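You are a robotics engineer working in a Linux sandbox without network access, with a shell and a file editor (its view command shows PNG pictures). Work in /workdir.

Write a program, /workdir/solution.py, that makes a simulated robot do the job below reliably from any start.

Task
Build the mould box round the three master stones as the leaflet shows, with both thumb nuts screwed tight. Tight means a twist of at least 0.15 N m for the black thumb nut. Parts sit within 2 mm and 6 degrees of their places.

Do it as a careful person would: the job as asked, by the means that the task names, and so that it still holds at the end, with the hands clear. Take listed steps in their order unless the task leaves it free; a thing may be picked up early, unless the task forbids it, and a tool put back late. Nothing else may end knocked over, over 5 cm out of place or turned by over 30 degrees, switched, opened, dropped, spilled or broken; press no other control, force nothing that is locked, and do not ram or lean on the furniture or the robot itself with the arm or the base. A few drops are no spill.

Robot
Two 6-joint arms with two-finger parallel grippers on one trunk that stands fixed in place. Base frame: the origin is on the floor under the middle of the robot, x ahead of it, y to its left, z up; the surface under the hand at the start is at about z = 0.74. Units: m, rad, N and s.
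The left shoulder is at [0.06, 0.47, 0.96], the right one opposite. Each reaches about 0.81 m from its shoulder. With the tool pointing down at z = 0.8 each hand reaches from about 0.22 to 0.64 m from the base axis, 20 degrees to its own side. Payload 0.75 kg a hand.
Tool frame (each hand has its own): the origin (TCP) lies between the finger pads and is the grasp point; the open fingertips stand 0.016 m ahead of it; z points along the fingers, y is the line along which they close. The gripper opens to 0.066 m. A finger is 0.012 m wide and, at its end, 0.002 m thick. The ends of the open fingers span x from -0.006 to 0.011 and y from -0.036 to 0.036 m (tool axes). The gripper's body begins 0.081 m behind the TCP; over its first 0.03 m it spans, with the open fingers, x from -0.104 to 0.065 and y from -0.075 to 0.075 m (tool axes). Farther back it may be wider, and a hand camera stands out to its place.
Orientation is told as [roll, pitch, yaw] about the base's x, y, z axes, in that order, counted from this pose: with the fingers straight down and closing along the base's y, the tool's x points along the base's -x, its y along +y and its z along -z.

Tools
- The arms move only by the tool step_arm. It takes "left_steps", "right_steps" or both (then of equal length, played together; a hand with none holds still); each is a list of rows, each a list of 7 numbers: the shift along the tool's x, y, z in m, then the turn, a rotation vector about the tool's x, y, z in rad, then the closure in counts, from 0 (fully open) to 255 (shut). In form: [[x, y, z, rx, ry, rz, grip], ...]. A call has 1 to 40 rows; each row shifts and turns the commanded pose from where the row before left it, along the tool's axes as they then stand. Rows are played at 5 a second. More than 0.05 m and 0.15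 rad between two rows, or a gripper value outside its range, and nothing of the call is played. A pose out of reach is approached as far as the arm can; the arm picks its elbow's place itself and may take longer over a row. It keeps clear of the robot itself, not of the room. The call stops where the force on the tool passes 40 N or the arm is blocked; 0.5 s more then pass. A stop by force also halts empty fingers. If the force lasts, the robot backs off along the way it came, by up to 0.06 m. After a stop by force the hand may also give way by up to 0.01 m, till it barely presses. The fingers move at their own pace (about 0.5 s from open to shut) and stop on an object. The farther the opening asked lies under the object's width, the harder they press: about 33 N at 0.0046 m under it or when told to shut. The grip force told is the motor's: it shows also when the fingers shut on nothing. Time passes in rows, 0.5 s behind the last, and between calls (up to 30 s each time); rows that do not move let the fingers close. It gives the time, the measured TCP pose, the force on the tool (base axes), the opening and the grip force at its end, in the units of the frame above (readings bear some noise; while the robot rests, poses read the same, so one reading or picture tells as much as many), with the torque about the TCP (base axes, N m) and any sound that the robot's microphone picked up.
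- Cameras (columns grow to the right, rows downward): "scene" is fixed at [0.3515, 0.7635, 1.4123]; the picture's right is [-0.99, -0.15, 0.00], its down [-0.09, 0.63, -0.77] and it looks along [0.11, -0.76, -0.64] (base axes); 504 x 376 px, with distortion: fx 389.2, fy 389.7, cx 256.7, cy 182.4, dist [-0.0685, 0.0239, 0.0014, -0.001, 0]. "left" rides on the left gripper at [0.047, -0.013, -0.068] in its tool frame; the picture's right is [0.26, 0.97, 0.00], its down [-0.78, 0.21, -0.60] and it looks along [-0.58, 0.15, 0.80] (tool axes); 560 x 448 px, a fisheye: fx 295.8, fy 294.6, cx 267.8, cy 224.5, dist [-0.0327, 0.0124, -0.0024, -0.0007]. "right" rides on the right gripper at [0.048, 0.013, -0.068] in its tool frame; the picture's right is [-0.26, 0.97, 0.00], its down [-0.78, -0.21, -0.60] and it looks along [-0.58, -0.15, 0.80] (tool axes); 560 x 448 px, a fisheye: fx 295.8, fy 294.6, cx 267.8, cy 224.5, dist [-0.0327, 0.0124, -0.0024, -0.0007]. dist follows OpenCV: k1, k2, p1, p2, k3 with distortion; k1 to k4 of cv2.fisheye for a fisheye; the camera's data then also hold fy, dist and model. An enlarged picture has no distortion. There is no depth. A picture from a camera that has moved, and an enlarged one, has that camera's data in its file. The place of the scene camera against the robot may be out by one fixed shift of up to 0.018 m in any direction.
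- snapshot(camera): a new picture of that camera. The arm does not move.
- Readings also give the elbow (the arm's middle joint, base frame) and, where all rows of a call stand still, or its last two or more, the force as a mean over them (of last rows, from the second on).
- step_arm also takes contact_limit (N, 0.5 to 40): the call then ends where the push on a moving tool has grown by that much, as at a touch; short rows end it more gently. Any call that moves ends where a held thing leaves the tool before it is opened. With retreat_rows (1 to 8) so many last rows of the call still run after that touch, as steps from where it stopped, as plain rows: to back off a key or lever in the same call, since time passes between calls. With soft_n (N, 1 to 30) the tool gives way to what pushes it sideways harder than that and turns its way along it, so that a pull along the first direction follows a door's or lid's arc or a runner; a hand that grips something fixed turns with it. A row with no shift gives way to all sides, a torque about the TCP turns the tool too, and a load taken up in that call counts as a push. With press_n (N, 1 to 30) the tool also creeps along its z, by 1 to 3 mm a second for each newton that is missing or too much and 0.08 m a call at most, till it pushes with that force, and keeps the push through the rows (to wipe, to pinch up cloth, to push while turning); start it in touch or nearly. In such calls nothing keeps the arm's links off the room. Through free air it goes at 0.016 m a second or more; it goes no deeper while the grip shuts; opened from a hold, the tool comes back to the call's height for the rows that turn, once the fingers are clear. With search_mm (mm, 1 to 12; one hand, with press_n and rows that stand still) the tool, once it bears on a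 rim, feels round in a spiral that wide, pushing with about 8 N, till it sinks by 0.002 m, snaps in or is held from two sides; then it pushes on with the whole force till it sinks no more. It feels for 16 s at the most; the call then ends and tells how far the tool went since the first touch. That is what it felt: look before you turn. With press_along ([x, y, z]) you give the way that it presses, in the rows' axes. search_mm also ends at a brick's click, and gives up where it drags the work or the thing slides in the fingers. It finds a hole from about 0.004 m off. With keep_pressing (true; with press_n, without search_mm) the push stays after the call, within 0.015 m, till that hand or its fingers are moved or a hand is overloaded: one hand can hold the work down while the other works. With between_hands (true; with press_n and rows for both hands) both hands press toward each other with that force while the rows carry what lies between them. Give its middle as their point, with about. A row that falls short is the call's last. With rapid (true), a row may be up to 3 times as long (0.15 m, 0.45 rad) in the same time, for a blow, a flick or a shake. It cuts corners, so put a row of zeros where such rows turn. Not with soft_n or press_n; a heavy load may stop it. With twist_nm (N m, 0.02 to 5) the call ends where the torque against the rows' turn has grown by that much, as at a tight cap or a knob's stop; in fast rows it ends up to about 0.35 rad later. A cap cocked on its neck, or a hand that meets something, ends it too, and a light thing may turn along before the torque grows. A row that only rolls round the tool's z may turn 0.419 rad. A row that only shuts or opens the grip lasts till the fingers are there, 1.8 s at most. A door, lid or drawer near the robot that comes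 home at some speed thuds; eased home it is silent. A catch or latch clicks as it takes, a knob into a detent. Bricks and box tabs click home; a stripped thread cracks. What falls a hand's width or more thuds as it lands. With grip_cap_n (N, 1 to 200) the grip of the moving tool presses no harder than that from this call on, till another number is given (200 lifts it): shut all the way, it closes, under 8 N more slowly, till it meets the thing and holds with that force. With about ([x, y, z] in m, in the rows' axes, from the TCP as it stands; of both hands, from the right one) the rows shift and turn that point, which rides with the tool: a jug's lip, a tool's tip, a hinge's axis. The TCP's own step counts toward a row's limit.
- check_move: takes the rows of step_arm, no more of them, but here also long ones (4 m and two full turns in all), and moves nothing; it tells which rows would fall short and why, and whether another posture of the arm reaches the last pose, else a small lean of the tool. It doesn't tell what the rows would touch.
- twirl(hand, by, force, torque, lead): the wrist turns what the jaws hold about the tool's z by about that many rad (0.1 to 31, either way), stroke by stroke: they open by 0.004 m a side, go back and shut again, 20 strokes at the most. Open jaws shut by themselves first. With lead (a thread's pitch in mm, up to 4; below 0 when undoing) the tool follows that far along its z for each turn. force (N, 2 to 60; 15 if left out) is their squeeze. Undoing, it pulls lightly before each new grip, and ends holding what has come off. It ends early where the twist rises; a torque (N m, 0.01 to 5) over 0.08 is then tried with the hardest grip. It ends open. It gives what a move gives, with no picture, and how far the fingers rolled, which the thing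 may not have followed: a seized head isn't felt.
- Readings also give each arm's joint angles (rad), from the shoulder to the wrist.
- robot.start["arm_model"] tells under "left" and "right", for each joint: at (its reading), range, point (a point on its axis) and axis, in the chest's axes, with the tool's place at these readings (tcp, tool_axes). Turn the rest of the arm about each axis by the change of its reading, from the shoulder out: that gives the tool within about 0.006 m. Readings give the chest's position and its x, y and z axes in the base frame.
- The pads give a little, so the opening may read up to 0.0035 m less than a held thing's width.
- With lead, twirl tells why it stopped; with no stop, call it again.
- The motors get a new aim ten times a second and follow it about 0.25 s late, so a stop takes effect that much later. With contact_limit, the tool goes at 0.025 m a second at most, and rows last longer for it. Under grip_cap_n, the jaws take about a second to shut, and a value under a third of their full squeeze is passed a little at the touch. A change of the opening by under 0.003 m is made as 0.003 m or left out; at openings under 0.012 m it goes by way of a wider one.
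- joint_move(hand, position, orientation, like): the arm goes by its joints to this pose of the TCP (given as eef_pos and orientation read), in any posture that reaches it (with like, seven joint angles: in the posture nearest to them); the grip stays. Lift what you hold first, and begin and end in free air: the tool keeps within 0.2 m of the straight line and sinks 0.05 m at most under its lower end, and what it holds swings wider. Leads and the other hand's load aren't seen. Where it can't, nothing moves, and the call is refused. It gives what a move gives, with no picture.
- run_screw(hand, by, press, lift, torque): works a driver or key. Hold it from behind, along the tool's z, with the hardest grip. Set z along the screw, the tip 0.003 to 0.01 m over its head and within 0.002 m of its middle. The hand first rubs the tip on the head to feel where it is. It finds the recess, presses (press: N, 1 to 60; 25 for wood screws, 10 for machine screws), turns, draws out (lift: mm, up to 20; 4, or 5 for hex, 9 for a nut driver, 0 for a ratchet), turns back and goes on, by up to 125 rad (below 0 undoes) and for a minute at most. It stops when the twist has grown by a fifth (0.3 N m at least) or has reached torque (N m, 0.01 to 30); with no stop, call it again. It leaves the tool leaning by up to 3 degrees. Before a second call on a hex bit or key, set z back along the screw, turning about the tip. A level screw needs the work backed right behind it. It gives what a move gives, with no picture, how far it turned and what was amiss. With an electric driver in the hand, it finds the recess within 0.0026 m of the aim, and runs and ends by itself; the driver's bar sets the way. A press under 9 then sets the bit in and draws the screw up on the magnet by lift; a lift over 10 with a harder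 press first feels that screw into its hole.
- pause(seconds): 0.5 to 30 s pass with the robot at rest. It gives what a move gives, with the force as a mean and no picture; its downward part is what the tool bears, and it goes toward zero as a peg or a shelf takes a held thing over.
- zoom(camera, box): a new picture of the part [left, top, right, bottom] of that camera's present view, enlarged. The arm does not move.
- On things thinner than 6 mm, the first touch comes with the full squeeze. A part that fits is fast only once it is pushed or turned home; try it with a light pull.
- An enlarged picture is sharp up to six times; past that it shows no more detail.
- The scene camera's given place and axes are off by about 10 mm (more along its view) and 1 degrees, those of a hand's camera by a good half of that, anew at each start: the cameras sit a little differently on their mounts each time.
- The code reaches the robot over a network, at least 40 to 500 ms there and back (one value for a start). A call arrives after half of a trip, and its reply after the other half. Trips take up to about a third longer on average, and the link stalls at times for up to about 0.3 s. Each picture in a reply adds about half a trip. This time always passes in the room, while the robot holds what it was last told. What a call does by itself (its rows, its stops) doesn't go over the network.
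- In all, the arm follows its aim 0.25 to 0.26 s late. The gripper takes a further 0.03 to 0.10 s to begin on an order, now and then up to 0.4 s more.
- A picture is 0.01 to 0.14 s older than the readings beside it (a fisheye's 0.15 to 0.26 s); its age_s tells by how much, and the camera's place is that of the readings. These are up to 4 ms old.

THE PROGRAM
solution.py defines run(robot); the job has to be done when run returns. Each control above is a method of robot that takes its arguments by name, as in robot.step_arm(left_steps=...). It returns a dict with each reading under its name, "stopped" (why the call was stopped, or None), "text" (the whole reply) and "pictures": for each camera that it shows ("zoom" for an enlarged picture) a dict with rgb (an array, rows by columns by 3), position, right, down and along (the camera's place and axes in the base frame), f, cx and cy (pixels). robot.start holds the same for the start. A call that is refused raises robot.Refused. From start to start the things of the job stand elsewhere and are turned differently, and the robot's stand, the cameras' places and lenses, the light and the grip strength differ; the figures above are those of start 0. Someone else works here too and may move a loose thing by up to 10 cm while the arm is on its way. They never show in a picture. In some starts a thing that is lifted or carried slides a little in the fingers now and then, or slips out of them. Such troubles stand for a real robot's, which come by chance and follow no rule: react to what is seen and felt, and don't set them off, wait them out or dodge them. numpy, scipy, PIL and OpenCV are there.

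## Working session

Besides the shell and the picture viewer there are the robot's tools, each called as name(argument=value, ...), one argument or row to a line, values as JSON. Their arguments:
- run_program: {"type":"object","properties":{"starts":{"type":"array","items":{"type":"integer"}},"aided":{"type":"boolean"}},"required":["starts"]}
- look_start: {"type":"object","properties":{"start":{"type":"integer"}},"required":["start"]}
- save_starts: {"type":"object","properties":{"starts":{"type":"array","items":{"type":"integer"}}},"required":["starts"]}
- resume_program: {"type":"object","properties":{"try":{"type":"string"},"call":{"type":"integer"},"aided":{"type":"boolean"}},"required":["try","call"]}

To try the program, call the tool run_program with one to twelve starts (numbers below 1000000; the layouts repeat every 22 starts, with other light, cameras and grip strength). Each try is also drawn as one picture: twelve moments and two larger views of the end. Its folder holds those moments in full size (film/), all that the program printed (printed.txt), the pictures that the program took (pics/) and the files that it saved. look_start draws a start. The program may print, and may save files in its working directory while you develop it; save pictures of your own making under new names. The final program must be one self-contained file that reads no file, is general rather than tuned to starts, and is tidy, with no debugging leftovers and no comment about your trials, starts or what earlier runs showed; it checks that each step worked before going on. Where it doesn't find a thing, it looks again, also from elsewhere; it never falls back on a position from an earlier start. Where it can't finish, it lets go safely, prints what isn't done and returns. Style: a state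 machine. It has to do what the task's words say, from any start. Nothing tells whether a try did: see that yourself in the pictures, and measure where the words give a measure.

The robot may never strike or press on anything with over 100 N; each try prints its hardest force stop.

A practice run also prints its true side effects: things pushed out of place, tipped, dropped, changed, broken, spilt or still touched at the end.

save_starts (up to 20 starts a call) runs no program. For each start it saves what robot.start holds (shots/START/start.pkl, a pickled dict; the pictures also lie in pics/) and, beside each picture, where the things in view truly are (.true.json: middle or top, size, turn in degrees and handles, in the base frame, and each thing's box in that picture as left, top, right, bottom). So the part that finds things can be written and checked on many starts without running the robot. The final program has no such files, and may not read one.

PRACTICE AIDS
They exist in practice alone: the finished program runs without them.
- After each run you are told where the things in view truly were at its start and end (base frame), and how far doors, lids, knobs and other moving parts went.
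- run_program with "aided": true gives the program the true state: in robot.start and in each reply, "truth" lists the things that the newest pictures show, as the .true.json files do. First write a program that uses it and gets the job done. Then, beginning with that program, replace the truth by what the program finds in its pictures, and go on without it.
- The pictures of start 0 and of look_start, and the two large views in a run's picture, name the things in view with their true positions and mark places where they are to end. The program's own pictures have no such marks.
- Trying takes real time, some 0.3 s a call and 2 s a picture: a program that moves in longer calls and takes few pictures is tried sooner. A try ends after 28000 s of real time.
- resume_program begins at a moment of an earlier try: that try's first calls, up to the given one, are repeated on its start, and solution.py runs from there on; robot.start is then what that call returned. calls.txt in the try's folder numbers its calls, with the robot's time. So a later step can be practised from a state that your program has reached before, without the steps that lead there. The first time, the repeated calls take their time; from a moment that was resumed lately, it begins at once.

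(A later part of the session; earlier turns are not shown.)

```bash
cd /workdir; ls; ls src dev; wc -l src/*.py dev/*.py; df -h . | tail -1
```

```text
dev
mont.py
pics
runs
shots
solution.py
src
start0
tools_truth.py
dev:
L.sh
S.py
__pycache__
b1.py
ba.py
build.py
c1.py
cq.py
cq2.py
cq3.py
cq4.py
cq5.py
d1.py
e1.py
e2.py
e3.py
e4.py
e5.py
e6.py
e7.py
e8.py
f1.py
f2.py
fake.py
g0.py
g1.pkl
g1.py
g2.pkl
g2.py
g3.pkl
g3.py
g4.py
g5.pkl
g5.py
h1.pkl
h1.py
h2.py
h3.py
hooks.py
k1.py
kin.py
lay.py
lay2.py
lib0.py
load.py
m1.py
n1.py
ov.py
p1.py
p2.py
p3.py
p4.py
pl0.py
pl1.py
q1.py
r1.py
rec.py
replay.py
rp.py
s1.pkl
s1.py
s2.py
s3.py
s4.py
sh.py
t0.py
tr.py
v1.py
v2.py
v3.py
x1.py
x1a.py
x1b.py
x2.py
x2a.py
x3.py
x3a.py
x3b.py
x4.py

src:
a_math.py
b_shapes.py
c_vision.py
d_kin.py
e_parts.py
f_calib.py
g_arm.py
h_find.py
i_rig.py
j_space.py
k_bench.py
l_plan.py
m_skills.py
n_job.py
   123 src/a_math.py
   105 src/b_shapes.py
   270 src/c_vision.py
    79 src/d_kin.py
   182 src/e_parts.py
    78 src/f_calib.py
    85 src/g_arm.py
   195 src/h_find.py
   112 src/i_rig.py
    71 src/j_space.py
   206 src/k_bench.py
   206 src/l_plan.py
   208 src/m_skills.py
   335 src/n_job.py
    24 dev/S.py
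    19 dev/b1.py
    47 dev/ba.py
    16 dev/build.py
    18 dev/c1.py
    16 dev/cq.py
    20 dev/cq2.py
    22 dev/cq3.py
    10 dev/cq4.py
    11 dev/cq5.py
    29 dev/d1.py
    32 dev/e1.py
    13 dev/e2.py
    41 dev/e3.py
    22 dev/e4.py
    14 dev/e5.py
    34 dev/e6.py
    39 dev/e7.py
    44 dev/e8.py
    18 dev/f1.py
     7 dev/f2.py
    37 dev/fake.py
    19 dev/g0.py
    40 dev/g1.py
    30 dev/g2.py
    20 dev/g3.py
    26 dev/g4.py
    50 dev/g5.py
    30 dev/h1.py
    32 dev/h2.py
    13 dev/h3.py
    66 dev/hooks.py
    41 dev/k1.py
    30 dev/kin.py
    26 dev/lay.py
    11 dev/lay2.py
    41 dev/lib0.py
    22 dev/load.py
    25 dev/m1.py
    17 dev/n1.py
    14 dev/ov.py
     9 dev/p1.py
    37 dev/p2.py
    60 dev/p3.py
    20 dev/p4.py
    28 dev/pl0.py
    21 dev/pl1.py
     6 dev/q1.py
    10 dev/r1.py
    41 dev/rec.py
    25 dev/replay.py
     7 dev/rp.py
    17 dev/s1.py
    38 dev/s2.py
    15 dev/s3.py
     9 dev/s4.py
     6 dev/sh.py
     6 dev/t0.py
    13 dev/tr.py
     7 dev/v1.py
    22 dev/v2.py
    15 dev/v3.py
    24 dev/x1.py
    10 dev/x1a.py
     8 dev/x1b.py
    28 dev/x2.py
    11 dev/x2a.py
    16 dev/x3.py
    12 dev/x3a.py
    16 dev/x3b.py
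    28 dev/x4.py
  3906 total
/dev/vda        252G   15G   68G  18% /
```

```bash
cd /workdir; cat src/n_job.py
```

```text
# ---------------------------------------------------------------- the job

# Where the hands look first: a point in the base's frame on the hand's own side, distance, lean and turn.
SURVEY = (((0, 0.05), 0.24, 20, -20), ((-0.12, 0.08), 0.24, 0, 40), ((-0.09, 0.33), 0.24, 0, -20), ((0.06, 0.37), 0.24, 20, 20))
EASY_REACH, DRAW = 0.545, 30 * MM
FIRM_TWIST, MOST_TURNS = 0.25, 10
MOST_SETBACKS, MOST_TRIES, MOST_SWEEPS = 20, 8, 3


class Job:
    """The state machine: each state does one thing, checks it and returns the state that follows."""

    def __init__(self, robot):
        self.rig = Rig(robot)
        self.bench = Bench(self.rig)
        self.hands = Hands(self.rig, self.bench)
        self.random = np.random.default_rng(0)
        self.leg = self.stroke = None
        self.setbacks, self.sweeps, self.drawn = 0, 0, False

    def run(self, state):
        while state:
            checkpoint(self, state)  #D
            try:
                state = state()
            except (Setback, self.rig.robot.Refused) as setback:
                log("SETBACK", setback)  #D
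                print("Setback:", setback)
                self.setbacks += 1
                state = self.recover if self.setbacks < MOST_SETBACKS + 5 else None
        self.report()

    # ------------------------------------------------------------ looking

    def find_base(self):
        """Looks for the base from above with each hand."""
        rig, bench = self.rig, self.bench
        first = bench.board is None
        for y, arm in product((0.12, 0.0, 0.2), rig.arms):
            arm.opening = FULL_OPENING
            self.hands.visit(arm, natural(arm, [0.36, y * arm.sign, 1.0], 0, 30 * DEG * arm.sign))
            view = rig.picture(arm)
            rig.align_fingers(arm, view)
            view.blind |= dark_areas(view)
            clearness, place = search_base(view)
            log("base", clearness, place)  #D
            if clearness > 0.25:
                rig.calibration.x[:3] = place
                rig.calibration.doubt_base(10 * MM, 3 * DEG)
                if first:
                    bench.lay_out()
                if bench.locate(arm, view, whole_kit=first):
                    return self.survey if first else self.check_base
                if first:
                    bench.board = None
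        raise Setback("the base is not to be seen")

    def survey(self):
        """Looks the bench over with each hand, which also tells how the arms' readings are off."""
        bench = self.bench
        for arm in self.rig.arms:
            for (x, y), distance, lean, turn in (((0, 0.03), 0.33, 0, 0), *SURVEY):
                view = self.hands.look(arm, apply(bench.base, [x, y * arm.sign, 0]), distance, lean, turn * arm.sign)
                if view and bench.locate(arm, view, whole_kit=True) and distance < 0.3:
                    bench.scan(arm, view, KINDS)
        return self.choose

    def check_base(self):
        """Measures afresh where the base stands, after it may have been moved."""
        self.rig.calibration.doubt_base(4 * MM, 2 * DEG)
        for arm in sorted(self.rig.arms, key=lambda arm: arm.parked):
            view = self.hands.look(arm, apply(self.bench.base, [0, 0.04 * arm.sign, 0]), 0.26, 10, -20 * arm.sign)
            if view and self.bench.locate(arm, view):
                self.bench.scan(arm, view, KINDS)
                return self.choose
        return self.find_base

    def search(self):
        """Looks at the likeliest place for a missing part."""
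        bench = self.bench
        point = bench.next_cell()
        for arm in sorted(self.rig.arms, key=lambda arm: -arm.sign * point[1] - 0.1 * (not arm.parked)):
            view = self.hands.look(arm, point, 0.24, self.random.uniform(0, 25), self.random.uniform(-50, 50))
            if view:
                bench.locate(arm, view)
                bench.scan(arm, view, KINDS)
                break
        return self.choose

    # ------------------------------------------------------------ building

    def choose(self):
        """Picks what to do next for the first step that isn't done."""
        bench, seats = self.bench, self.bench.open_step()
        if self.setbacks >= MOST_SETBACKS or any(part.tries > MOST_TRIES for part in bench.parts):
            return self.withdraw
        if bench.missing() and bench.unseen.any():
            return self.search
        if not seats:
            return self.choose_nut
        if seats[0].kind is CONE and bench.base[0, 3] > EASY_REACH and not self.drawn:
            return self.draw_base
        self.leg = seats[0].kind in WALLS and clearing_leg(bench) or next_leg(bench, seats, self.random)
        if self.leg and self.leg.cost < NO_WAY:
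            return self.approach
        log("NO WAY", self.leg and self.leg.part.T)  #D
        if self.leg:
            bench.lose(self.leg.part, self.leg.part.T[:3, 3])
        bench.unseen[:] = True
        self.sweeps += 1
        return self.search if self.sweeps <= MOST_SWEEPS else self.withdraw

    def draw_base(self):
        """Draws a base that stands at the arms' full stretch a little nearer, by the round stone in its middle."""
        bench, stone = self.bench, self.bench.of_kind(ROUND)[0]
        self.drawn = True
        shift = DRAW * unit(np.mean([arm.link.shoulder for arm in self.rig.arms], 0) * [1, 1, 0] - bench.base[:3, 3] * [1, 1, 0])
        cost = sum(Station(bench, ROUND, T, bench.things([stone])).tables for T in (stone.T, shifted(stone.T, shift)))
        arm, hold, turn = np.unravel_index((cost + ROUND.hold_costs[:, None]).argmin(), cost.shape)
        arm, tool = self.rig.arms[arm], stone.T @ ROUND.turns[turn] @ ROUND.holds[hold]
        arm.opening, planned = ROUND.opening, stone.T
        self.hands.visit(arm, raised(tool, 0.045))
        bench.locate(arm, self.rig.picture(arm))
        tool = bench.base @ stone.local @ inv(planned) @ tool
        self.hands.close_in(arm, raised(tool, 0.03), tool)
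        self.rig.set_fingers(arm, 0, grip_cap_n=HARD_GRIP)
        self.hands.check_hold(arm, ROUND)
        start = arm.tool
        self.rig.line(arm, shifted(start, -2 * MM * Z), shifted(start, shift - 2 * MM * Z), free=False, pace=3 * MM)
        self.rig.calibration.x[:2] += between(start, arm.tool)[:2]
        self.hands.let_go(arm, ROUND.opening)
        return self.check_base

    def approach(self):
        """Goes over the part and makes sure that it lies as the carry was planned."""
        leg, bench = self.leg, self.bench
        arm, part, kind = leg.arm, leg.part, leg.part.kind
        log("leg", arm.side, kind.name, leg.start, "to", leg.station.seat and leg.station.seat.name, leg.hold, leg.cost)  #D
        arm.opening = kind.opening
        self.hands.visit(arm, raised(leg.start @ leg.hold, 0.045))
        view = self.rig.picture(arm)
        bench.locate(arm, view)
        if kind not in WALLS and not part.seat:
            bench.scan(arm, view, [each for each in KINDS if each.material == kind.material])
        if part.T is not None and not self.hands.sight(arm, part, view, spread(2, (2, 2, 3))):
            bench.lose(part, part.T[:3, 3])
        if part.T is None or not part.seat and bench.take_as_seated(part):
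            return self.choose
        planned, leg.start = leg.start, alike(kind, part.T, leg.start)
        change = between(planned, leg.start)
        return self.choose if norm(change[:3]) > 10 * MM or norm(change[3:]) > 12 * DEG else self.grasp

    def grasp(self):
        """Takes the part and lifts it."""
        leg = self.leg
        arm, part, tool = leg.arm, leg.part, leg.start @ leg.hold
        self.hands.close_in(arm, raised(tool, 0.03), tool)
        self.hands.take_hold(arm, part, leg.start)
        self.rig.line(arm, raised(arm.tool, 0.05))
        self.hands.gauge(arm, 0.035 * (part.kind in WALLS))
        return self.carry

    def carry(self):
        """Brings the part over its place, turned so that the arm does best with the hold that it has."""
        leg, bench = self.leg, self.bench
        arm, kind, station = leg.arm, leg.part.kind, leg.station
        place = bench.seat_pose(station.seat) if station.seat else station.T
        cost = hold_costs(arm, kind, place, inv(arm.grip)[None], bench.things())[0]
        if not np.isfinite(cost.min()):
            cost = hold_costs(arm, kind, place, leg.hold[None], bench.things())[0]
        leg.goal = place @ kind.turns[cost.argmin()]
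        height = (station.seat.rims[0] if station.seat else 0) + 0.018
        self.hands.visit(arm, shifted(leg.goal, height * Z) @ inv(arm.grip))
        return self.insert if station.seat else self.lay_down

    def lay_down(self):
        """Leaves the part on the board, or a wall in its rack, for another hold."""
        arm, part, goal, hands = self.leg.arm, self.leg.part, self.leg.goal, self.hands
        hands.gauge(arm)
        if part.kind in WALLS:
            hands.settle(arm, shifted(goal, (RACK_HEIGHT + 2.5 * MM) * Z), 0.5 * MM)
            hands.feel_in(arm, goal, RACK_HEIGHT, (0, 1.2, 2.2, 3.2))
        self.rig.line(arm, shifted(goal, -1.5 * MM * Z) @ inv(arm.grip), free=False)
        hands.let_go(arm, part.kind.opening)
        part.sureness = 0.0
        return self.choose

    def insert(self):
        """Works the part into its seat, measuring afresh before each go."""
        leg, bench, hands = self.leg, self.bench, self.hands
        arm, kind, seat = leg.arm, leg.part.kind, leg.station.seat
        for attempt in range(8):
            self.rig.calibration.doubt_base(1 * MM, 0.3 * DEG)
            hands.gauge(arm, 0.035 if attempt < 2 else 0)
            goal = alike(kind, bench.seat_pose(seat), leg.goal)
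            aside, low, high = misfit(kind, arm.tool @ arm.grip, goal)
            log("INSERT", attempt, np.array([aside, low, high]) * 1e3, between(goal, arm.tool @ arm.grip) * UNITS)  #D
            if high < min(seat.rims[-1] / 2, 4 * MM) and aside < 6 * MM:
                return self.release
            rim = max((rim for rim in seat.rims if rim < high + 2.5 * MM), default=0)
            if not rim:
                hands.push_home(arm, goal)
            elif kind is LONG:
                hands.heel_in(arm, goal, 1.5)
                hands.push_home(arm, goal)
            elif kind in STONES:
                hands.heel_in(arm, goal, 1.5 * (attempt > 0))
                if hands.height(arm, goal) < rim - 2.5 * MM or hands.feel_in(arm, goal, rim, (2,)):
                    hands.push_home(arm, goal)
            else:
                hands.settle(arm, shifted(goal, (rim + 2.5 * MM) * Z), 0.5 * MM)
                if low < rim + 8 * MM and hands.feel_in(arm, goal, rim, (0, 1.2, 2.2)) and rim == seat.rims[-1]:
                    hands.push_home(arm, goal)
        raise Setback(f"the {kind.name} doesn't go in")

    def release(self):
        """Lets the part go and looks whether it sits."""
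        leg, bench = self.leg, self.bench
        arm, part, seat = leg.arm, leg.part, leg.station.seat
        self.hands.let_go(arm, part.kind.opening)
        self.rig.calibration.doubt_base(0.4 * MM, 0.15 * DEG)
        view = self.rig.picture(arm)
        part.T = alike(part.kind, bench.seat_pose(seat), part.T)
        bench.locate(arm, view)
        part.T = alike(part.kind, bench.seat_pose(seat), part.T)
        if self.hands.sight(arm, part, view, spread(1.5, (3, 3, 1))):
            bench.take_as_seated(part)
        else:
            bench.lose(part, part.T[:3, 3])
        return self.choose

    # ------------------------------------------------------------ screwing the nuts tight

    def choose_nut(self):
        """Takes a hand over the next nut that isn't tight."""
        nut = next((nut for nut in self.bench.of_kind(NUT) if not nut.tight), None)
        if nut is None:
            return self.withdraw
        self.stroke = stroke = best_stroke(self.bench, nut)
        log("stroke", stroke.arm.side, stroke.tools[0], stroke.sweep / DEG)  #D
        stroke.arm.opening = NUT.opening
        self.hands.visit(stroke.arm, raised(self.bench.seat_pose(nut.seat) @ stroke.tools[0], 0.04))
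        return self.try_nut

    def try_nut(self):
        """Tries with the hardest grip whether the nut holds firm; twice in a row, and it is tight."""
        stroke, bench, rig = self.stroke, self.bench, self.rig
        arm, nut = stroke.arm, stroke.nut
        rig.calibration.doubt_base(0.7 * MM, 0.2 * DEG)
        bench.locate(arm, rig.picture(arm))
        truth(bench, NUT, nut.T)  #D
        place = bench.seat_pose(nut.seat)
        self.hands.close_in(arm, place @ stroke.tools[0])
        rig.set_fingers(arm, 0, grip_cap_n=HARD_GRIP)
        if not grips(arm, NUT):
            return self.check_nut
        stroke.firm = stroke.firm + 1 if self.hands.wrench(arm, place[:3, 3]) > FIRM_TWIST else 0
        if not stroke.firm:
            return self.spin_nut
        if stroke.firm < 2:
            rig.set_fingers(arm, NUT.opening)
            return self.try_nut
        return self.check_nut

    def spin_nut(self):
        """Turns the nut on by one stroke, with a grip so light that it slips harmlessly when the nut is down."""
        stroke, rig = self.stroke, self.rig
        arm, tools = stroke.arm, self.bench.seat_pose(stroke.nut.seat) @ stroke.tools
        rig.follow(arm, arm.joints_for(shifted(tools[1:], -MM * Z)), free=False, grip_cap_n=LIGHT_GRIP)
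        stroke.count += 1
        if stroke.count * stroke.sweep > MOST_TURNS * 2 * np.pi:
            return self.check_nut
        rig.set_fingers(arm, NUT.opening)
        if stroke.count < 3:
            self.bench.locate(arm, rig.picture(arm))
        rig.follow(arm, arm.joints_for(tools[-2::-1]))
        return self.try_nut

    def check_nut(self):
        """Lets the nut go and looks whether it has come down its stud."""
        arm, nut, bench = self.stroke.arm, self.stroke.nut, self.bench
        self.hands.let_go(arm, NUT.opening)
        view = self.rig.picture(arm)
        bench.locate(arm, view)
        place = bench.seat_pose(nut.seat)
        nut.T, nut.tries = shifted(place, -NUT_TRAVEL / 2 * Z), nut.tries + 3
        shown = self.hands.sight(arm, nut, view, spread((1.5, 1.5, 3), 1))
        log("NUT", self.stroke.count, self.stroke.firm, shown, between(place, nut.T) * UNITS)  #D
        nut.local = inv(bench.base) @ nut.T
        nut.tight = self.stroke.firm >= 2 and (nut.T[2, 3] < place[2, 3] - NUT_TRAVEL / 3 or nut.tries > 3)
        if not nut.tight and not shown:
            bench.lose(nut, place[:3, 3])
        return self.choose

    # ------------------------------------------------------------ when things go wrong, and the end

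    def recover(self):
        """Gets the hands clear; a part that is still held gets another go, and is then taken back."""
        leg, bench = self.leg, self.bench
        for arm in self.rig.arms:
            if arm.part and not grips(arm, arm.part.kind):
                part, arm.part = arm.part, None
                near = [T for T in (leg.start, leg.goal) if T is not None and norm((T - arm.tool @ arm.grip)[:2, 3]) < 0.015]
                bench.lose(part, arm.tool[:3, 3])
                part.T, part.sureness = near[0] if near and part.kind in WALLS else None, 0.0
            if arm.part:
                leg.setbacks += 1
                if leg.setbacks < 4:
                    leg.station = leg.source if leg.setbacks > 1 else leg.station
                    self.rig.line(arm, raised(arm.tool, 0.05))
                    return self.carry
                self.hands.set_down(arm)
            elif not arm.parked and arm.tool[2, 3] < BASE_TOP + 0.12:
                self.hands.let_go(arm, min(max(arm.opening, arm.width + 12 * MM), FULL_OPENING))
        if self.setbacks >= MOST_SETBACKS:
            return self.withdraw
        return self.find_base if bench.board is None else self.check_base

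    def withdraw(self):
        """Takes both hands clear."""
        for arm in sorted(self.rig.arms, key=lambda arm: arm.parked):
            self.hands.park(arm)
        return None

    def report(self):
        seats = [seat for step in self.bench.steps for seat in step]
        undone = [f"the {seat.name} is not in place" for seat in seats if not self.bench.occupant(seat)]
        undone += [f"the {nut.seat.name} is not tight" for nut in self.bench.of_kind(NUT) if nut.seat and not nut.tight]
        print("Not done: " + "; ".join(undone) if undone else "The mould box is built and both nuts are tight.")


def run(robot):
    job = Job(robot)
    job.run(job.find_base)
```

```bash
cd /workdir; cat src/m_skills.py src/k_bench.py
```

```text
# ---------------------------------------------------------------- the moves that the job is made of

HAND_BOX = (120, 40, 420, 340)
HARD_GRIP, LIGHT_GRIP = 200, 10
KEPT_GRIP, SLID_GRIP = spread(0.4, 0.5), spread((3, 0.6, 3), (1.2, 6, 1.2))


def squared(grip):
    """A part's pose in the tool's frame, once the pads have centred it and turned it to face them."""
    axis = np.cross(grip[:3, 1], Y)
    turn = pose(FINGERTIP, rot(unit(axis) * np.arcsin(min(norm(axis), 1)))) @ pose(-FINGERTIP)
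    grip = turn @ grip
    return shifted(grip, -grip[1, 3] * Y)


def tipped(kind, goal, end, height, inward, rise, sway=0.0, swing=0.0):
    """A part near its place: one end of its foot is up, inward and aside; the other is `rise` higher and `swing` aside."""
    length, pivot = 2 * kind.half[0], np.array([end * kind.half[0], 0, -kind.half[2]])
    R = about_z(swing * MM / length) @ about_y(end * rise * MM / length)
    return goal @ pose(pivot + np.array([-end * inward, sway, height]) * MM, R) @ pose(-pivot)


def grips(arm, kind):
    """Whether the fingers stand as far apart as a part of this kind is wide."""
    return -min(5 * MM, 0.6 * kind.width) < arm.width - kind.width < 4 * MM


class Hands:
    """Travelling, looking, taking hold and letting go."""

    def __init__(self, rig, bench):
        self.rig, self.bench = rig, bench

    def travel(self, arm, tool):
        """Takes the tool to a pose through free air."""
        self.rig.sync(arm)
        goal = arm.joints_for(tool)
        path = None if np.isnan(goal).any() else free_path(arm, goal, self.bench.things(), self.rig.other(arm))
        if path is None:
            raise Setback(f"the {arm.side} arm finds no free way")
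        arm.parked = False
        self.rig.follow(arm, path)

    def park(self, arm):
        if not arm.parked:
            self.travel(arm, natural(arm, [0.28, 0.42 * arm.sign, 1.0]))
            arm.parked = True

    def visit(self, arm, tool):
        """Gets the other arm out of the way and travels."""
        self.park(self.rig.other(arm))
        self.travel(arm, tool)

    def look(self, arm, point, distance, lean=0.0, turn=0.0):
        """A picture of a point with the fingers open, or None if the arm can't get a view of it."""
        tool = vantage(arm, point, distance, self.bench.things(), lean * DEG, turn * DEG)
        if tool is None:
            return None
        arm.opening = FULL_OPENING
        self.visit(arm, tool)
        view = self.rig.picture(arm)
        if arm.finger_fits < 2:
            self.rig.align_fingers(arm, view)
        return view

    def close_up(self, arm, view, T, kind):
        """An enlarged picture round a part that shows in a view."""
        pixels = view.project(apply(T, kind.shape.corners))
        half = np.clip(0.7 * np.ptp(pixels, axis=0).max() + 15, 70, 150)
        middle = np.clip((pixels.min(0) + pixels.max(0)) / 2, half, np.array([view.width, view.height]) - half)
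        return self.rig.picture(arm, np.r_[middle - half, middle + half])

    def sight(self, arm, part, view, cov):
        """Measures where a part lies that is not held; tells whether it showed."""
        views = [view] if part.kind in WALLS else [view, self.close_up(arm, view, part.T, part.kind)]
        hiders = self.bench.things([part]) + self.bench.hand_things(arm)
        T, score = refine(views, part, hiders, part.T[:3, 3], turned(cov, part.T[:3, :3]))
        log("sight", part.kind.name, between(part.T, T) * UNITS, score)  #D
        shown = score > (0.45 if part.kind in WALLS else 0.3)
        if shown:
            part.T = T
        truth(self.bench, part.kind, part.T)  #D
        return shown

    def check_hold(self, arm, kind):
        if not grips(arm, kind):
            raise Setback(f"the {kind.name} is not in the fingers")

    def close_in(self, arm, *tools):
        """Takes the open fingers through poses to where they are to shut."""
        self.rig.line(arm, *tools)
        if norm(between(arm.tool, tools[-1])[:3]) > 1.5 * MM:
            self.rig.line(arm, tools[-1])
        log("close in", between(tools[-1], arm.tool) * UNITS)  #D

    def fit_grip(self, arm, margin):
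        """Corrects the base's place, and gives the pose at which the held part shows in the tool's frame."""
        self.check_hold(arm, arm.part.kind)
        views = [self.rig.picture(arm), self.rig.picture(arm, HAND_BOX)]
        self.bench.locate(arm, views[0])
        views[1].cam = arm.camera() @ inv(views[0].told) @ views[1].told
        tool, hiders = arm.tool, self.bench.things() + fingers(arm.tool, arm.width)
        kept, slid = (refine(views, Thing(arm.part.shape, tool @ grip @ arm.illusion), hiders, apply(tool, FINGERTIP),
                             turned(cov, tool[:3, :3])) for grip, cov in ((arm.grip, KEPT_GRIP), (squared(arm.grip), SLID_GRIP)))
        log("gauge", between(arm.grip @ arm.illusion, inv(tool) @ kept[0]) * UNITS, kept[1], between(arm.grip @ arm.illusion, inv(tool) @ slid[0]) * UNITS, slid[1])  #D
        T, score = slid if slid[1] > kept[1] + margin else kept
        return inv(tool) @ T if score > 0.25 else arm.grip @ arm.illusion

    def take_hold(self, arm, part, T):
        """Shuts the fingers on a part at T; a wall shows edge on and a little off its place, which is noted."""
        self.rig.set_fingers(arm, 0, grip_cap_n=HARD_GRIP)
        log("width", arm.width * 1e3)  #D
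        arm.part, arm.grip, arm.illusion = part, squared(inv(arm.tool) @ T), pose()
        part.T = part.seat = None
        part.tries += 1
        self.check_hold(arm, part.kind)
        if part.kind in WALLS:
            arm.illusion = inv(arm.grip) @ self.fit_grip(arm, -1)
            truth(self.bench, arm.part.kind, arm.tool @ arm.grip)  #D

    def gauge(self, arm, margin=0.035):
        """Measures where the base is and how the part sits in the fingers."""
        arm.grip = self.fit_grip(arm, margin) @ inv(arm.illusion)
        truth(self.bench, arm.part.kind, arm.tool @ arm.grip)  #D

    def settle(self, arm, goal, within):
        """Brings the held part to a pose, in as many short moves as the joints' friction makes necessary."""
        for _ in range(4):
            self.rig.line(arm, goal @ inv(arm.grip))
            aside, low, high = misfit(arm.part.kind, arm.tool @ arm.grip, goal)
            log("settle", np.array([aside, low, high]) * 1e3)  #D
            if aside < within and low > -1.2 * MM and high < 2.5 * MM:
                break

    def press(self, arm, poses, depth=4 * MM):
        """Takes the held part through poses while the shoulder alone aims that much lower."""
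        path = arm.joints_for(np.array(poses) @ inv(arm.grip))
        path[1:, 1] += depth / norm((arm.tool[:3, 3] - arm.link.shoulder)[:2])
        self.rig.follow(arm, path, free=False)

    def height(self, arm, goal):
        """How far the held part's foot is above its place, at its highest."""
        return misfit(arm.part.kind, arm.tool @ arm.grip, goal)[2]

    def heel_in(self, arm, goal, sway):
        """Sets one end of the held part into its hollow, slides it to the hollow's end and lowers the other."""
        kind, held_at = arm.part.kind, inv(arm.grip)
        inward, beyond = (5, 2.5) if kind in WALLS else (3, 1)
        lead = apply(held_at, FINGERTIP if kind in WALLS else arm.nominal_mount[:3, 3])[0]
        end = min((1, -1), key=lambda end: arm.link.strain(arm.joints_for(tipped(kind, goal, end, 5, inward, 7) @ held_at))
                  - 0.5 * end * np.sign(lead))
        at = partial(tipped, kind, goal, end)
        wag = np.array([0, 0.5, 1, 0.5, 0, -0.5, -1, -0.5, 0] if sway else [0]) * sway
        self.settle(arm, at(7.5, inward, 7), 0.8 * MM)
        self.press(arm, [at(height, inward, 7) for height in (5, 1, 1)], 0)
        log("  dip", np.array(misfit(kind, arm.tool @ arm.grip, goal)) * 1e3)  #D
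        if sway:
            self.press(arm, [at(1, inward, 7, aside) for aside in wag], 1 * MM)
            log("  wag", np.array(misfit(kind, arm.tool @ arm.grip, goal)) * 1e3)  #D
        slide = [at(0.5, x, 7) for x in np.linspace(inward, -beyond, 4)[1:]]
        self.press(arm, [*slide, at(0, -beyond, 4.5), *(at(0, -beyond, 3, 0, aside) for aside in wag), goal], 2 * MM)
        log("  heel", np.array(misfit(kind, arm.tool @ arm.grip, goal)) * 1e3)  #D

    def feel_in(self, arm, goal, rim, radii):
        """Presses the held part on a rim, and circles there until it sinks; tells whether it did."""
        T = shifted(goal, (rim - MM) * Z)
        for radius in radii:
            circle = [shifted(T, point) for point in ring(radius * MM, radius * MM, 0, 8)] if radius else []
            self.press(arm, [T, T, *circle, *circle[:1], T])
            log("  feel", radius, np.array(misfit(arm.part.kind, arm.tool @ arm.grip, goal)) * 1e3)  #D
            if self.height(arm, goal) < rim - 2.5 * MM:
                return True
        return False

    def push_home(self, arm, goal):
        """Takes the held part straight down to its place and presses it there."""
        height = self.height(arm, goal)
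        self.press(arm, [shifted(goal, h * Z) for h in np.r_[np.arange(height, 0, -4 * MM), 0, 0]], 3 * MM)
        log("  home", np.array(misfit(arm.part.kind, arm.tool @ arm.grip, goal)) * 1e3)  #D

    def wrench(self, arm, axis):
        """Turns the gripped nut a little farther while it resists, and gives the greatest twist felt."""
        start, twists = arm.tool, []
        for angle in (3.5, 6, 8.5):
            q = arm.joints_for(pose(axis, about_z(-angle * DEG)) @ pose(-axis) @ start)
            self.rig.play(arm, arm.rows(arm.command(q, np.clip((q - arm.q) / 0.002, -1, 1))))
            twists.append(-arm.torque @ arm.tool[:3, 2])
            if max(twists) < 0.17:
                break
        log("twists", np.array(twists) * 100)  #D
        return max(twists)

    def set_down(self, arm):
        """Lowers the held part until it meets something, and lets go of it there."""
        part, drop = arm.part, apply(arm.tool @ arm.grip, arm.part.shape.corners)[:, 2].min() - TABLE_Z
        with suppress(Stop):
            self.rig.play(arm, arm.rows(shifted(arm.aim, -drop * Z)), contact_limit=12)
        self.let_go(arm, part.kind.opening)
        self.bench.lose(part, part.T[:3, 3])

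    def let_go(self, arm, opening):
        """Opens the fingers and lifts them clear."""
        self.rig.set_fingers(arm, opening)
        part, arm.part = arm.part, None
        if part:
            part.T = arm.tool @ arm.grip
        self.rig.line(arm, raised(arm.tool, 0.045))

# ---------------------------------------------------------------- what is known of the bench


class Seat:
    """Where a part belongs on the base, and the heights over that place at which it meets a rim."""

    def __init__(self, kind, name, place, rims, yaw=0.0):
        self.kind, self.name, self.rims = kind, name, np.array(rims) * MM
        self.local = pose(place, about_z(yaw))


def all_seats():
    """The seats, step by step in the leaflet's order."""
    ends = ("left", "right")
    return [[Seat(kind, kind.name, [0, y, 4 * MM], [5]) for kind, (_, _, y) in zip(STONES, RECESSES.values())],
            [Seat(CONE, f"cone of the {name} stone", [0, y, 18.7 * MM], [13.3]) for name, (_, _, y) in RECESSES.items()],
            [Seat(LONG, f"{name} long wall", [x, 0, 20 * MM], [5], np.pi / 2)
             for name, x in (("far", GROOVE_X), ("near", -GROOVE_X))],
            [Seat(CROSS, f"cross wall {i + 1}", [0, y, 22.5 * MM], [45, 22.5]) for i, y in enumerate(NOTCHES[::-1])],
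            [Seat(NUT, f"{name} thumb nut", [0, y, 59 * MM], [6]) for name, y in zip(ends, (STUD_Y, -STUD_Y))]]


class Part:
    """A part of the kit: its pose, unless it is lost or held, and the seat that it is in."""

    def __init__(self, kind):
        self.kind, self.shape = kind, kind.shape
        self.T = self.seat = self.local = None
        self.sureness, self.tries, self.tight = 0.0, 0, False


def alike(kind, T, reference):
    """Of the poses in which a part looks as it does at T, the one nearest to the reference."""
    if kind is NUT and T[:3, 2] @ reference[:3, 2] < 0:
        T = T @ pose(rotation=about_x(np.pi))
    M = T[:3, :3].T @ reference[:3, :3]
    angle = np.arctan2(M[1, 0] - M[0, 1], M[0, 0] + M[1, 1])
    return T @ pose(rotation=about_z(angle if kind.round else np.pi * np.round(angle / np.pi)))


def misfit(kind, T, goal):
    """How far the foot of a part at T is to the side of where it belongs, and the least and most that it is above."""
    a, b, h = kind.half
    foot = np.array([[0, 0, -h]]) if kind is CONE else ring(a, b, -h, 8)
    off = apply(T, foot) - apply(alike(kind, goal, T), foot)
    return float(np.hypot(*off[:, :2].T).max()), float(off[:, 2].min()), float(off[:, 2].max())


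def refine(views, thing, hiders, pivot, cov):
    """Fits one thing's pose to pictures in turn; gives the pose and the share of its edges that showed."""
    T, scores = thing.T, []
    for view in views:
        fit = fit_edges(view, [Thing(thing.shape, T)], [], hiders, pivot, cov, spacing=3.0)
        keep(view, fit)  #D
        if fit.count >= 20:
            scores.append(fit.score)
        if fit.count >= 20 and fit.score > 0.25:
            T = nudged(pose(pivot), fit.twist) @ pose(-pivot) @ T
            pivot = pivot + fit.twist[:3]
            cov = np.linalg.inv(np.linalg.inv(cov) + fit.info / 4)
    return T, float(np.mean(scores)) if scores else 0.0


# Points over the work area, in the board's frame, by which the search keeps track of what it has seen.
CELLS = np.array(list(product(np.arange(-0.19, 0.16, 0.038), np.arange(-0.54, 0.55, 0.04), [2 * MM])))


class Bench:
    """The base, the board and the parts, as the cameras have shown them."""

    def __init__(self, rig):
        self.rig, self.board = rig, None
        self.steps = all_seats()
        self.parts = [Part(seat.kind) for step in self.steps for seat in step]
        self.unseen, self.focus = np.ones(len(CELLS), bool), None

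    @property
    def base(self):
        return self.rig.calibration.base()

    def of_kind(self, kind):
        return [part for part in self.parts if part.kind is kind]

    def occupant(self, seat):
        return next((part for part in self.parts if part.seat is seat), None)

    def open_step(self):
        """The seats of the first step that isn't done."""
        return next((step for step in self.steps if not all(map(self.occupant, step))), [])

    def take_as_seated(self, part):
        """Counts a part as seated if it was seen in a free seat of the open step; tells whether it was."""
        for seat in self.open_step():
            if seat.kind is part.kind and not self.occupant(seat) and tilt_of(alike(part.kind, part.T, self.base)) < 15 * DEG:
                aside, low, high = misfit(part.kind, part.T, self.seat_pose(seat))
                if aside < 30 * MM:  #D
                    log("VERIFY", seat.name, np.array([aside, low, high]) * 1e3, tilt_of(part.T) / DEG)  #D
                if aside < 2.5 * MM and high < 2.5 * MM:
                    part.seat, part.local, part.tries = seat, inv(self.base) @ part.T, 0
                    return True
        return False

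    def missing(self):
        return [part for part in self.parts if part.T is None and all(arm.part is not part for arm in self.rig.arms)]

    def lose(self, part, near):
        """Notes that a part isn't where it was, so that the search starts afresh round that place."""
        part.T = part.seat = None
        self.unseen[:], self.focus = True, apply(inv(self.board), near)

    def next_cell(self):
        """The likeliest place for a missing part that hasn't been looked at."""
        cost = 3 * np.linalg.norm(CELLS[:, :2] - np.clip(CELLS[:, :2], BOARD_LOW, BOARD_HIGH), axis=1)
        if self.focus is not None:
            cost += np.linalg.norm(CELLS - self.focus, axis=1)
        else:
            cost -= 0.01 * (self.unseen & (np.linalg.norm(CELLS[:, None] - CELLS, axis=2) < 0.08)).sum(1)
        index = np.where(self.unseen, cost, np.inf).argmin()
        self.unseen[index] = False
        return apply(self.board, CELLS[index])

    def lay_out(self):
        """Takes the board to lie square under the base, with the walls in their racks."""
        self.board = self.base
        for kind, racks in ((LONG, LONG_RACKS), (CROSS, CROSS_RACKS)):
            for part, place in zip(self.of_kind(kind), racks):
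                part.T = self.board @ pose([*place, kind.half[2] - BASE_HEIGHT])

    def slabs(self):
        return [Thing(BOARD_SHAPE, self.board), Thing(BASE_SHAPE, self.base)]

    def things(self, without=()):
        """Everything on the table whose place is known."""
        if self.board is None:
            return []
        for part in self.parts:
            if part.seat:
                part.T = self.base @ part.local
        room = [Thing(thing.shape, self.board @ thing.T) for thing in ROOM] + [TRUNK]
        return self.slabs() + room + [part for part in self.parts if part.T is not None and part not in without]

    def hand_things(self, arm):
        tool = arm.tool
        return fingers(tool, arm.width) + ([Thing(arm.part.shape, tool @ arm.grip)] if arm.part else [])

    def seat_pose(self, seat):
        """Where a seat truly is, going by the parts that form it."""
        local = seat.local.copy()
        seated = [part for part in self.parts if part.seat]
        if seat.kind is CONE:
            for stone in seated:
                if stone.kind in STONES and abs(stone.local[1, 3] - local[1, 3]) < 0.02:
                    local[:2, 3] = stone.local[:2, 3]
        walls = [part.local for part in seated if part.kind is LONG]
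        if seat.kind is CROSS and walls:
            local[:2, 3] += np.clip(np.mean([apply(wall, [0, 0, 0.015])[:2] for wall in walls], 0), -MM, MM)
        return self.base @ local

    def locate(self, arm, view, whole_kit=False):
        """Corrects the calibration by the base and what sits in it; tells whether the base showed."""
        things = self.things()
        anchors = things[1:2] + [part for part in self.parts if part.seat and part.kind is not NUT]
        if whole_kit:
            anchors += things[:1] + [part for part in self.parts if part.kind in WALLS]
        fit = self.rig.locate(arm, view, anchors, [t for t in things if t not in anchors] + self.hand_things(arm))
        log("locate", fit, self.rig.calibration.x[:3] * 1e3)  #D
        keep(view, fit)  #D
        if whole_kit:
            self.lay_out()
        return fit.taken

    def colours(self, arm, view, without):
        other = self.rig.other(arm)
        scene = self.things(without) + self.hand_things(arm)
        return Colours(view, scene, self.board, limb_balls(other.link, other.q, other.width)), scene

    def scan(self, arm, view, kinds):
        """Brings the loose parts of these kinds up to date with a picture; gives those that it showed."""
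        held = [each.part for each in self.rig.arms]
        loose = [part for part in self.parts if part.kind in kinds and not part.seat and part not in held
                 and (part.T is None or part.kind not in WALLS)]
        colours, scene = self.colours(arm, view, loose)
        for part in loose:
            if part.T is not None:
                _, mean, share = colours.backing(part.kind, part.T)
                if share > 0.6 and mean < -0.3:
                    self.lose(part, part.T[:3, 3])
        if kinds == KINDS:
            self.unseen &= ~colours.in_plain_view(apply(self.board, CELLS))
        shown = []
        for kind, T, sureness in find_parts(colours, {part.kind for part in loose}, scene, self.slabs()) if loose else ():
            log("found", kind.name, T, sureness)  #D
            rivals = [part for part in loose if part.T is not None and part not in shown
                      and part.kind.material == kind.material and norm(part.T[:3, 3] - T[:3, 3]) < 0.02]
            if any(part.sureness > sureness and part.kind is not kind for part in rivals):
                continue
            free = [part for part in loose if part.kind is kind and part not in shown]
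            part = min(free, key=lambda p: (p not in rivals, p.T is not None, p.sureness), default=None)
            if part is None or part.T is not None and part.sureness > sureness * (1.3 if part in rivals else 1):
                continue
            for rival in rivals:
                rival.T = None
            part.T, part.sureness = T, sureness
            shown.append(part)
        return shown
```

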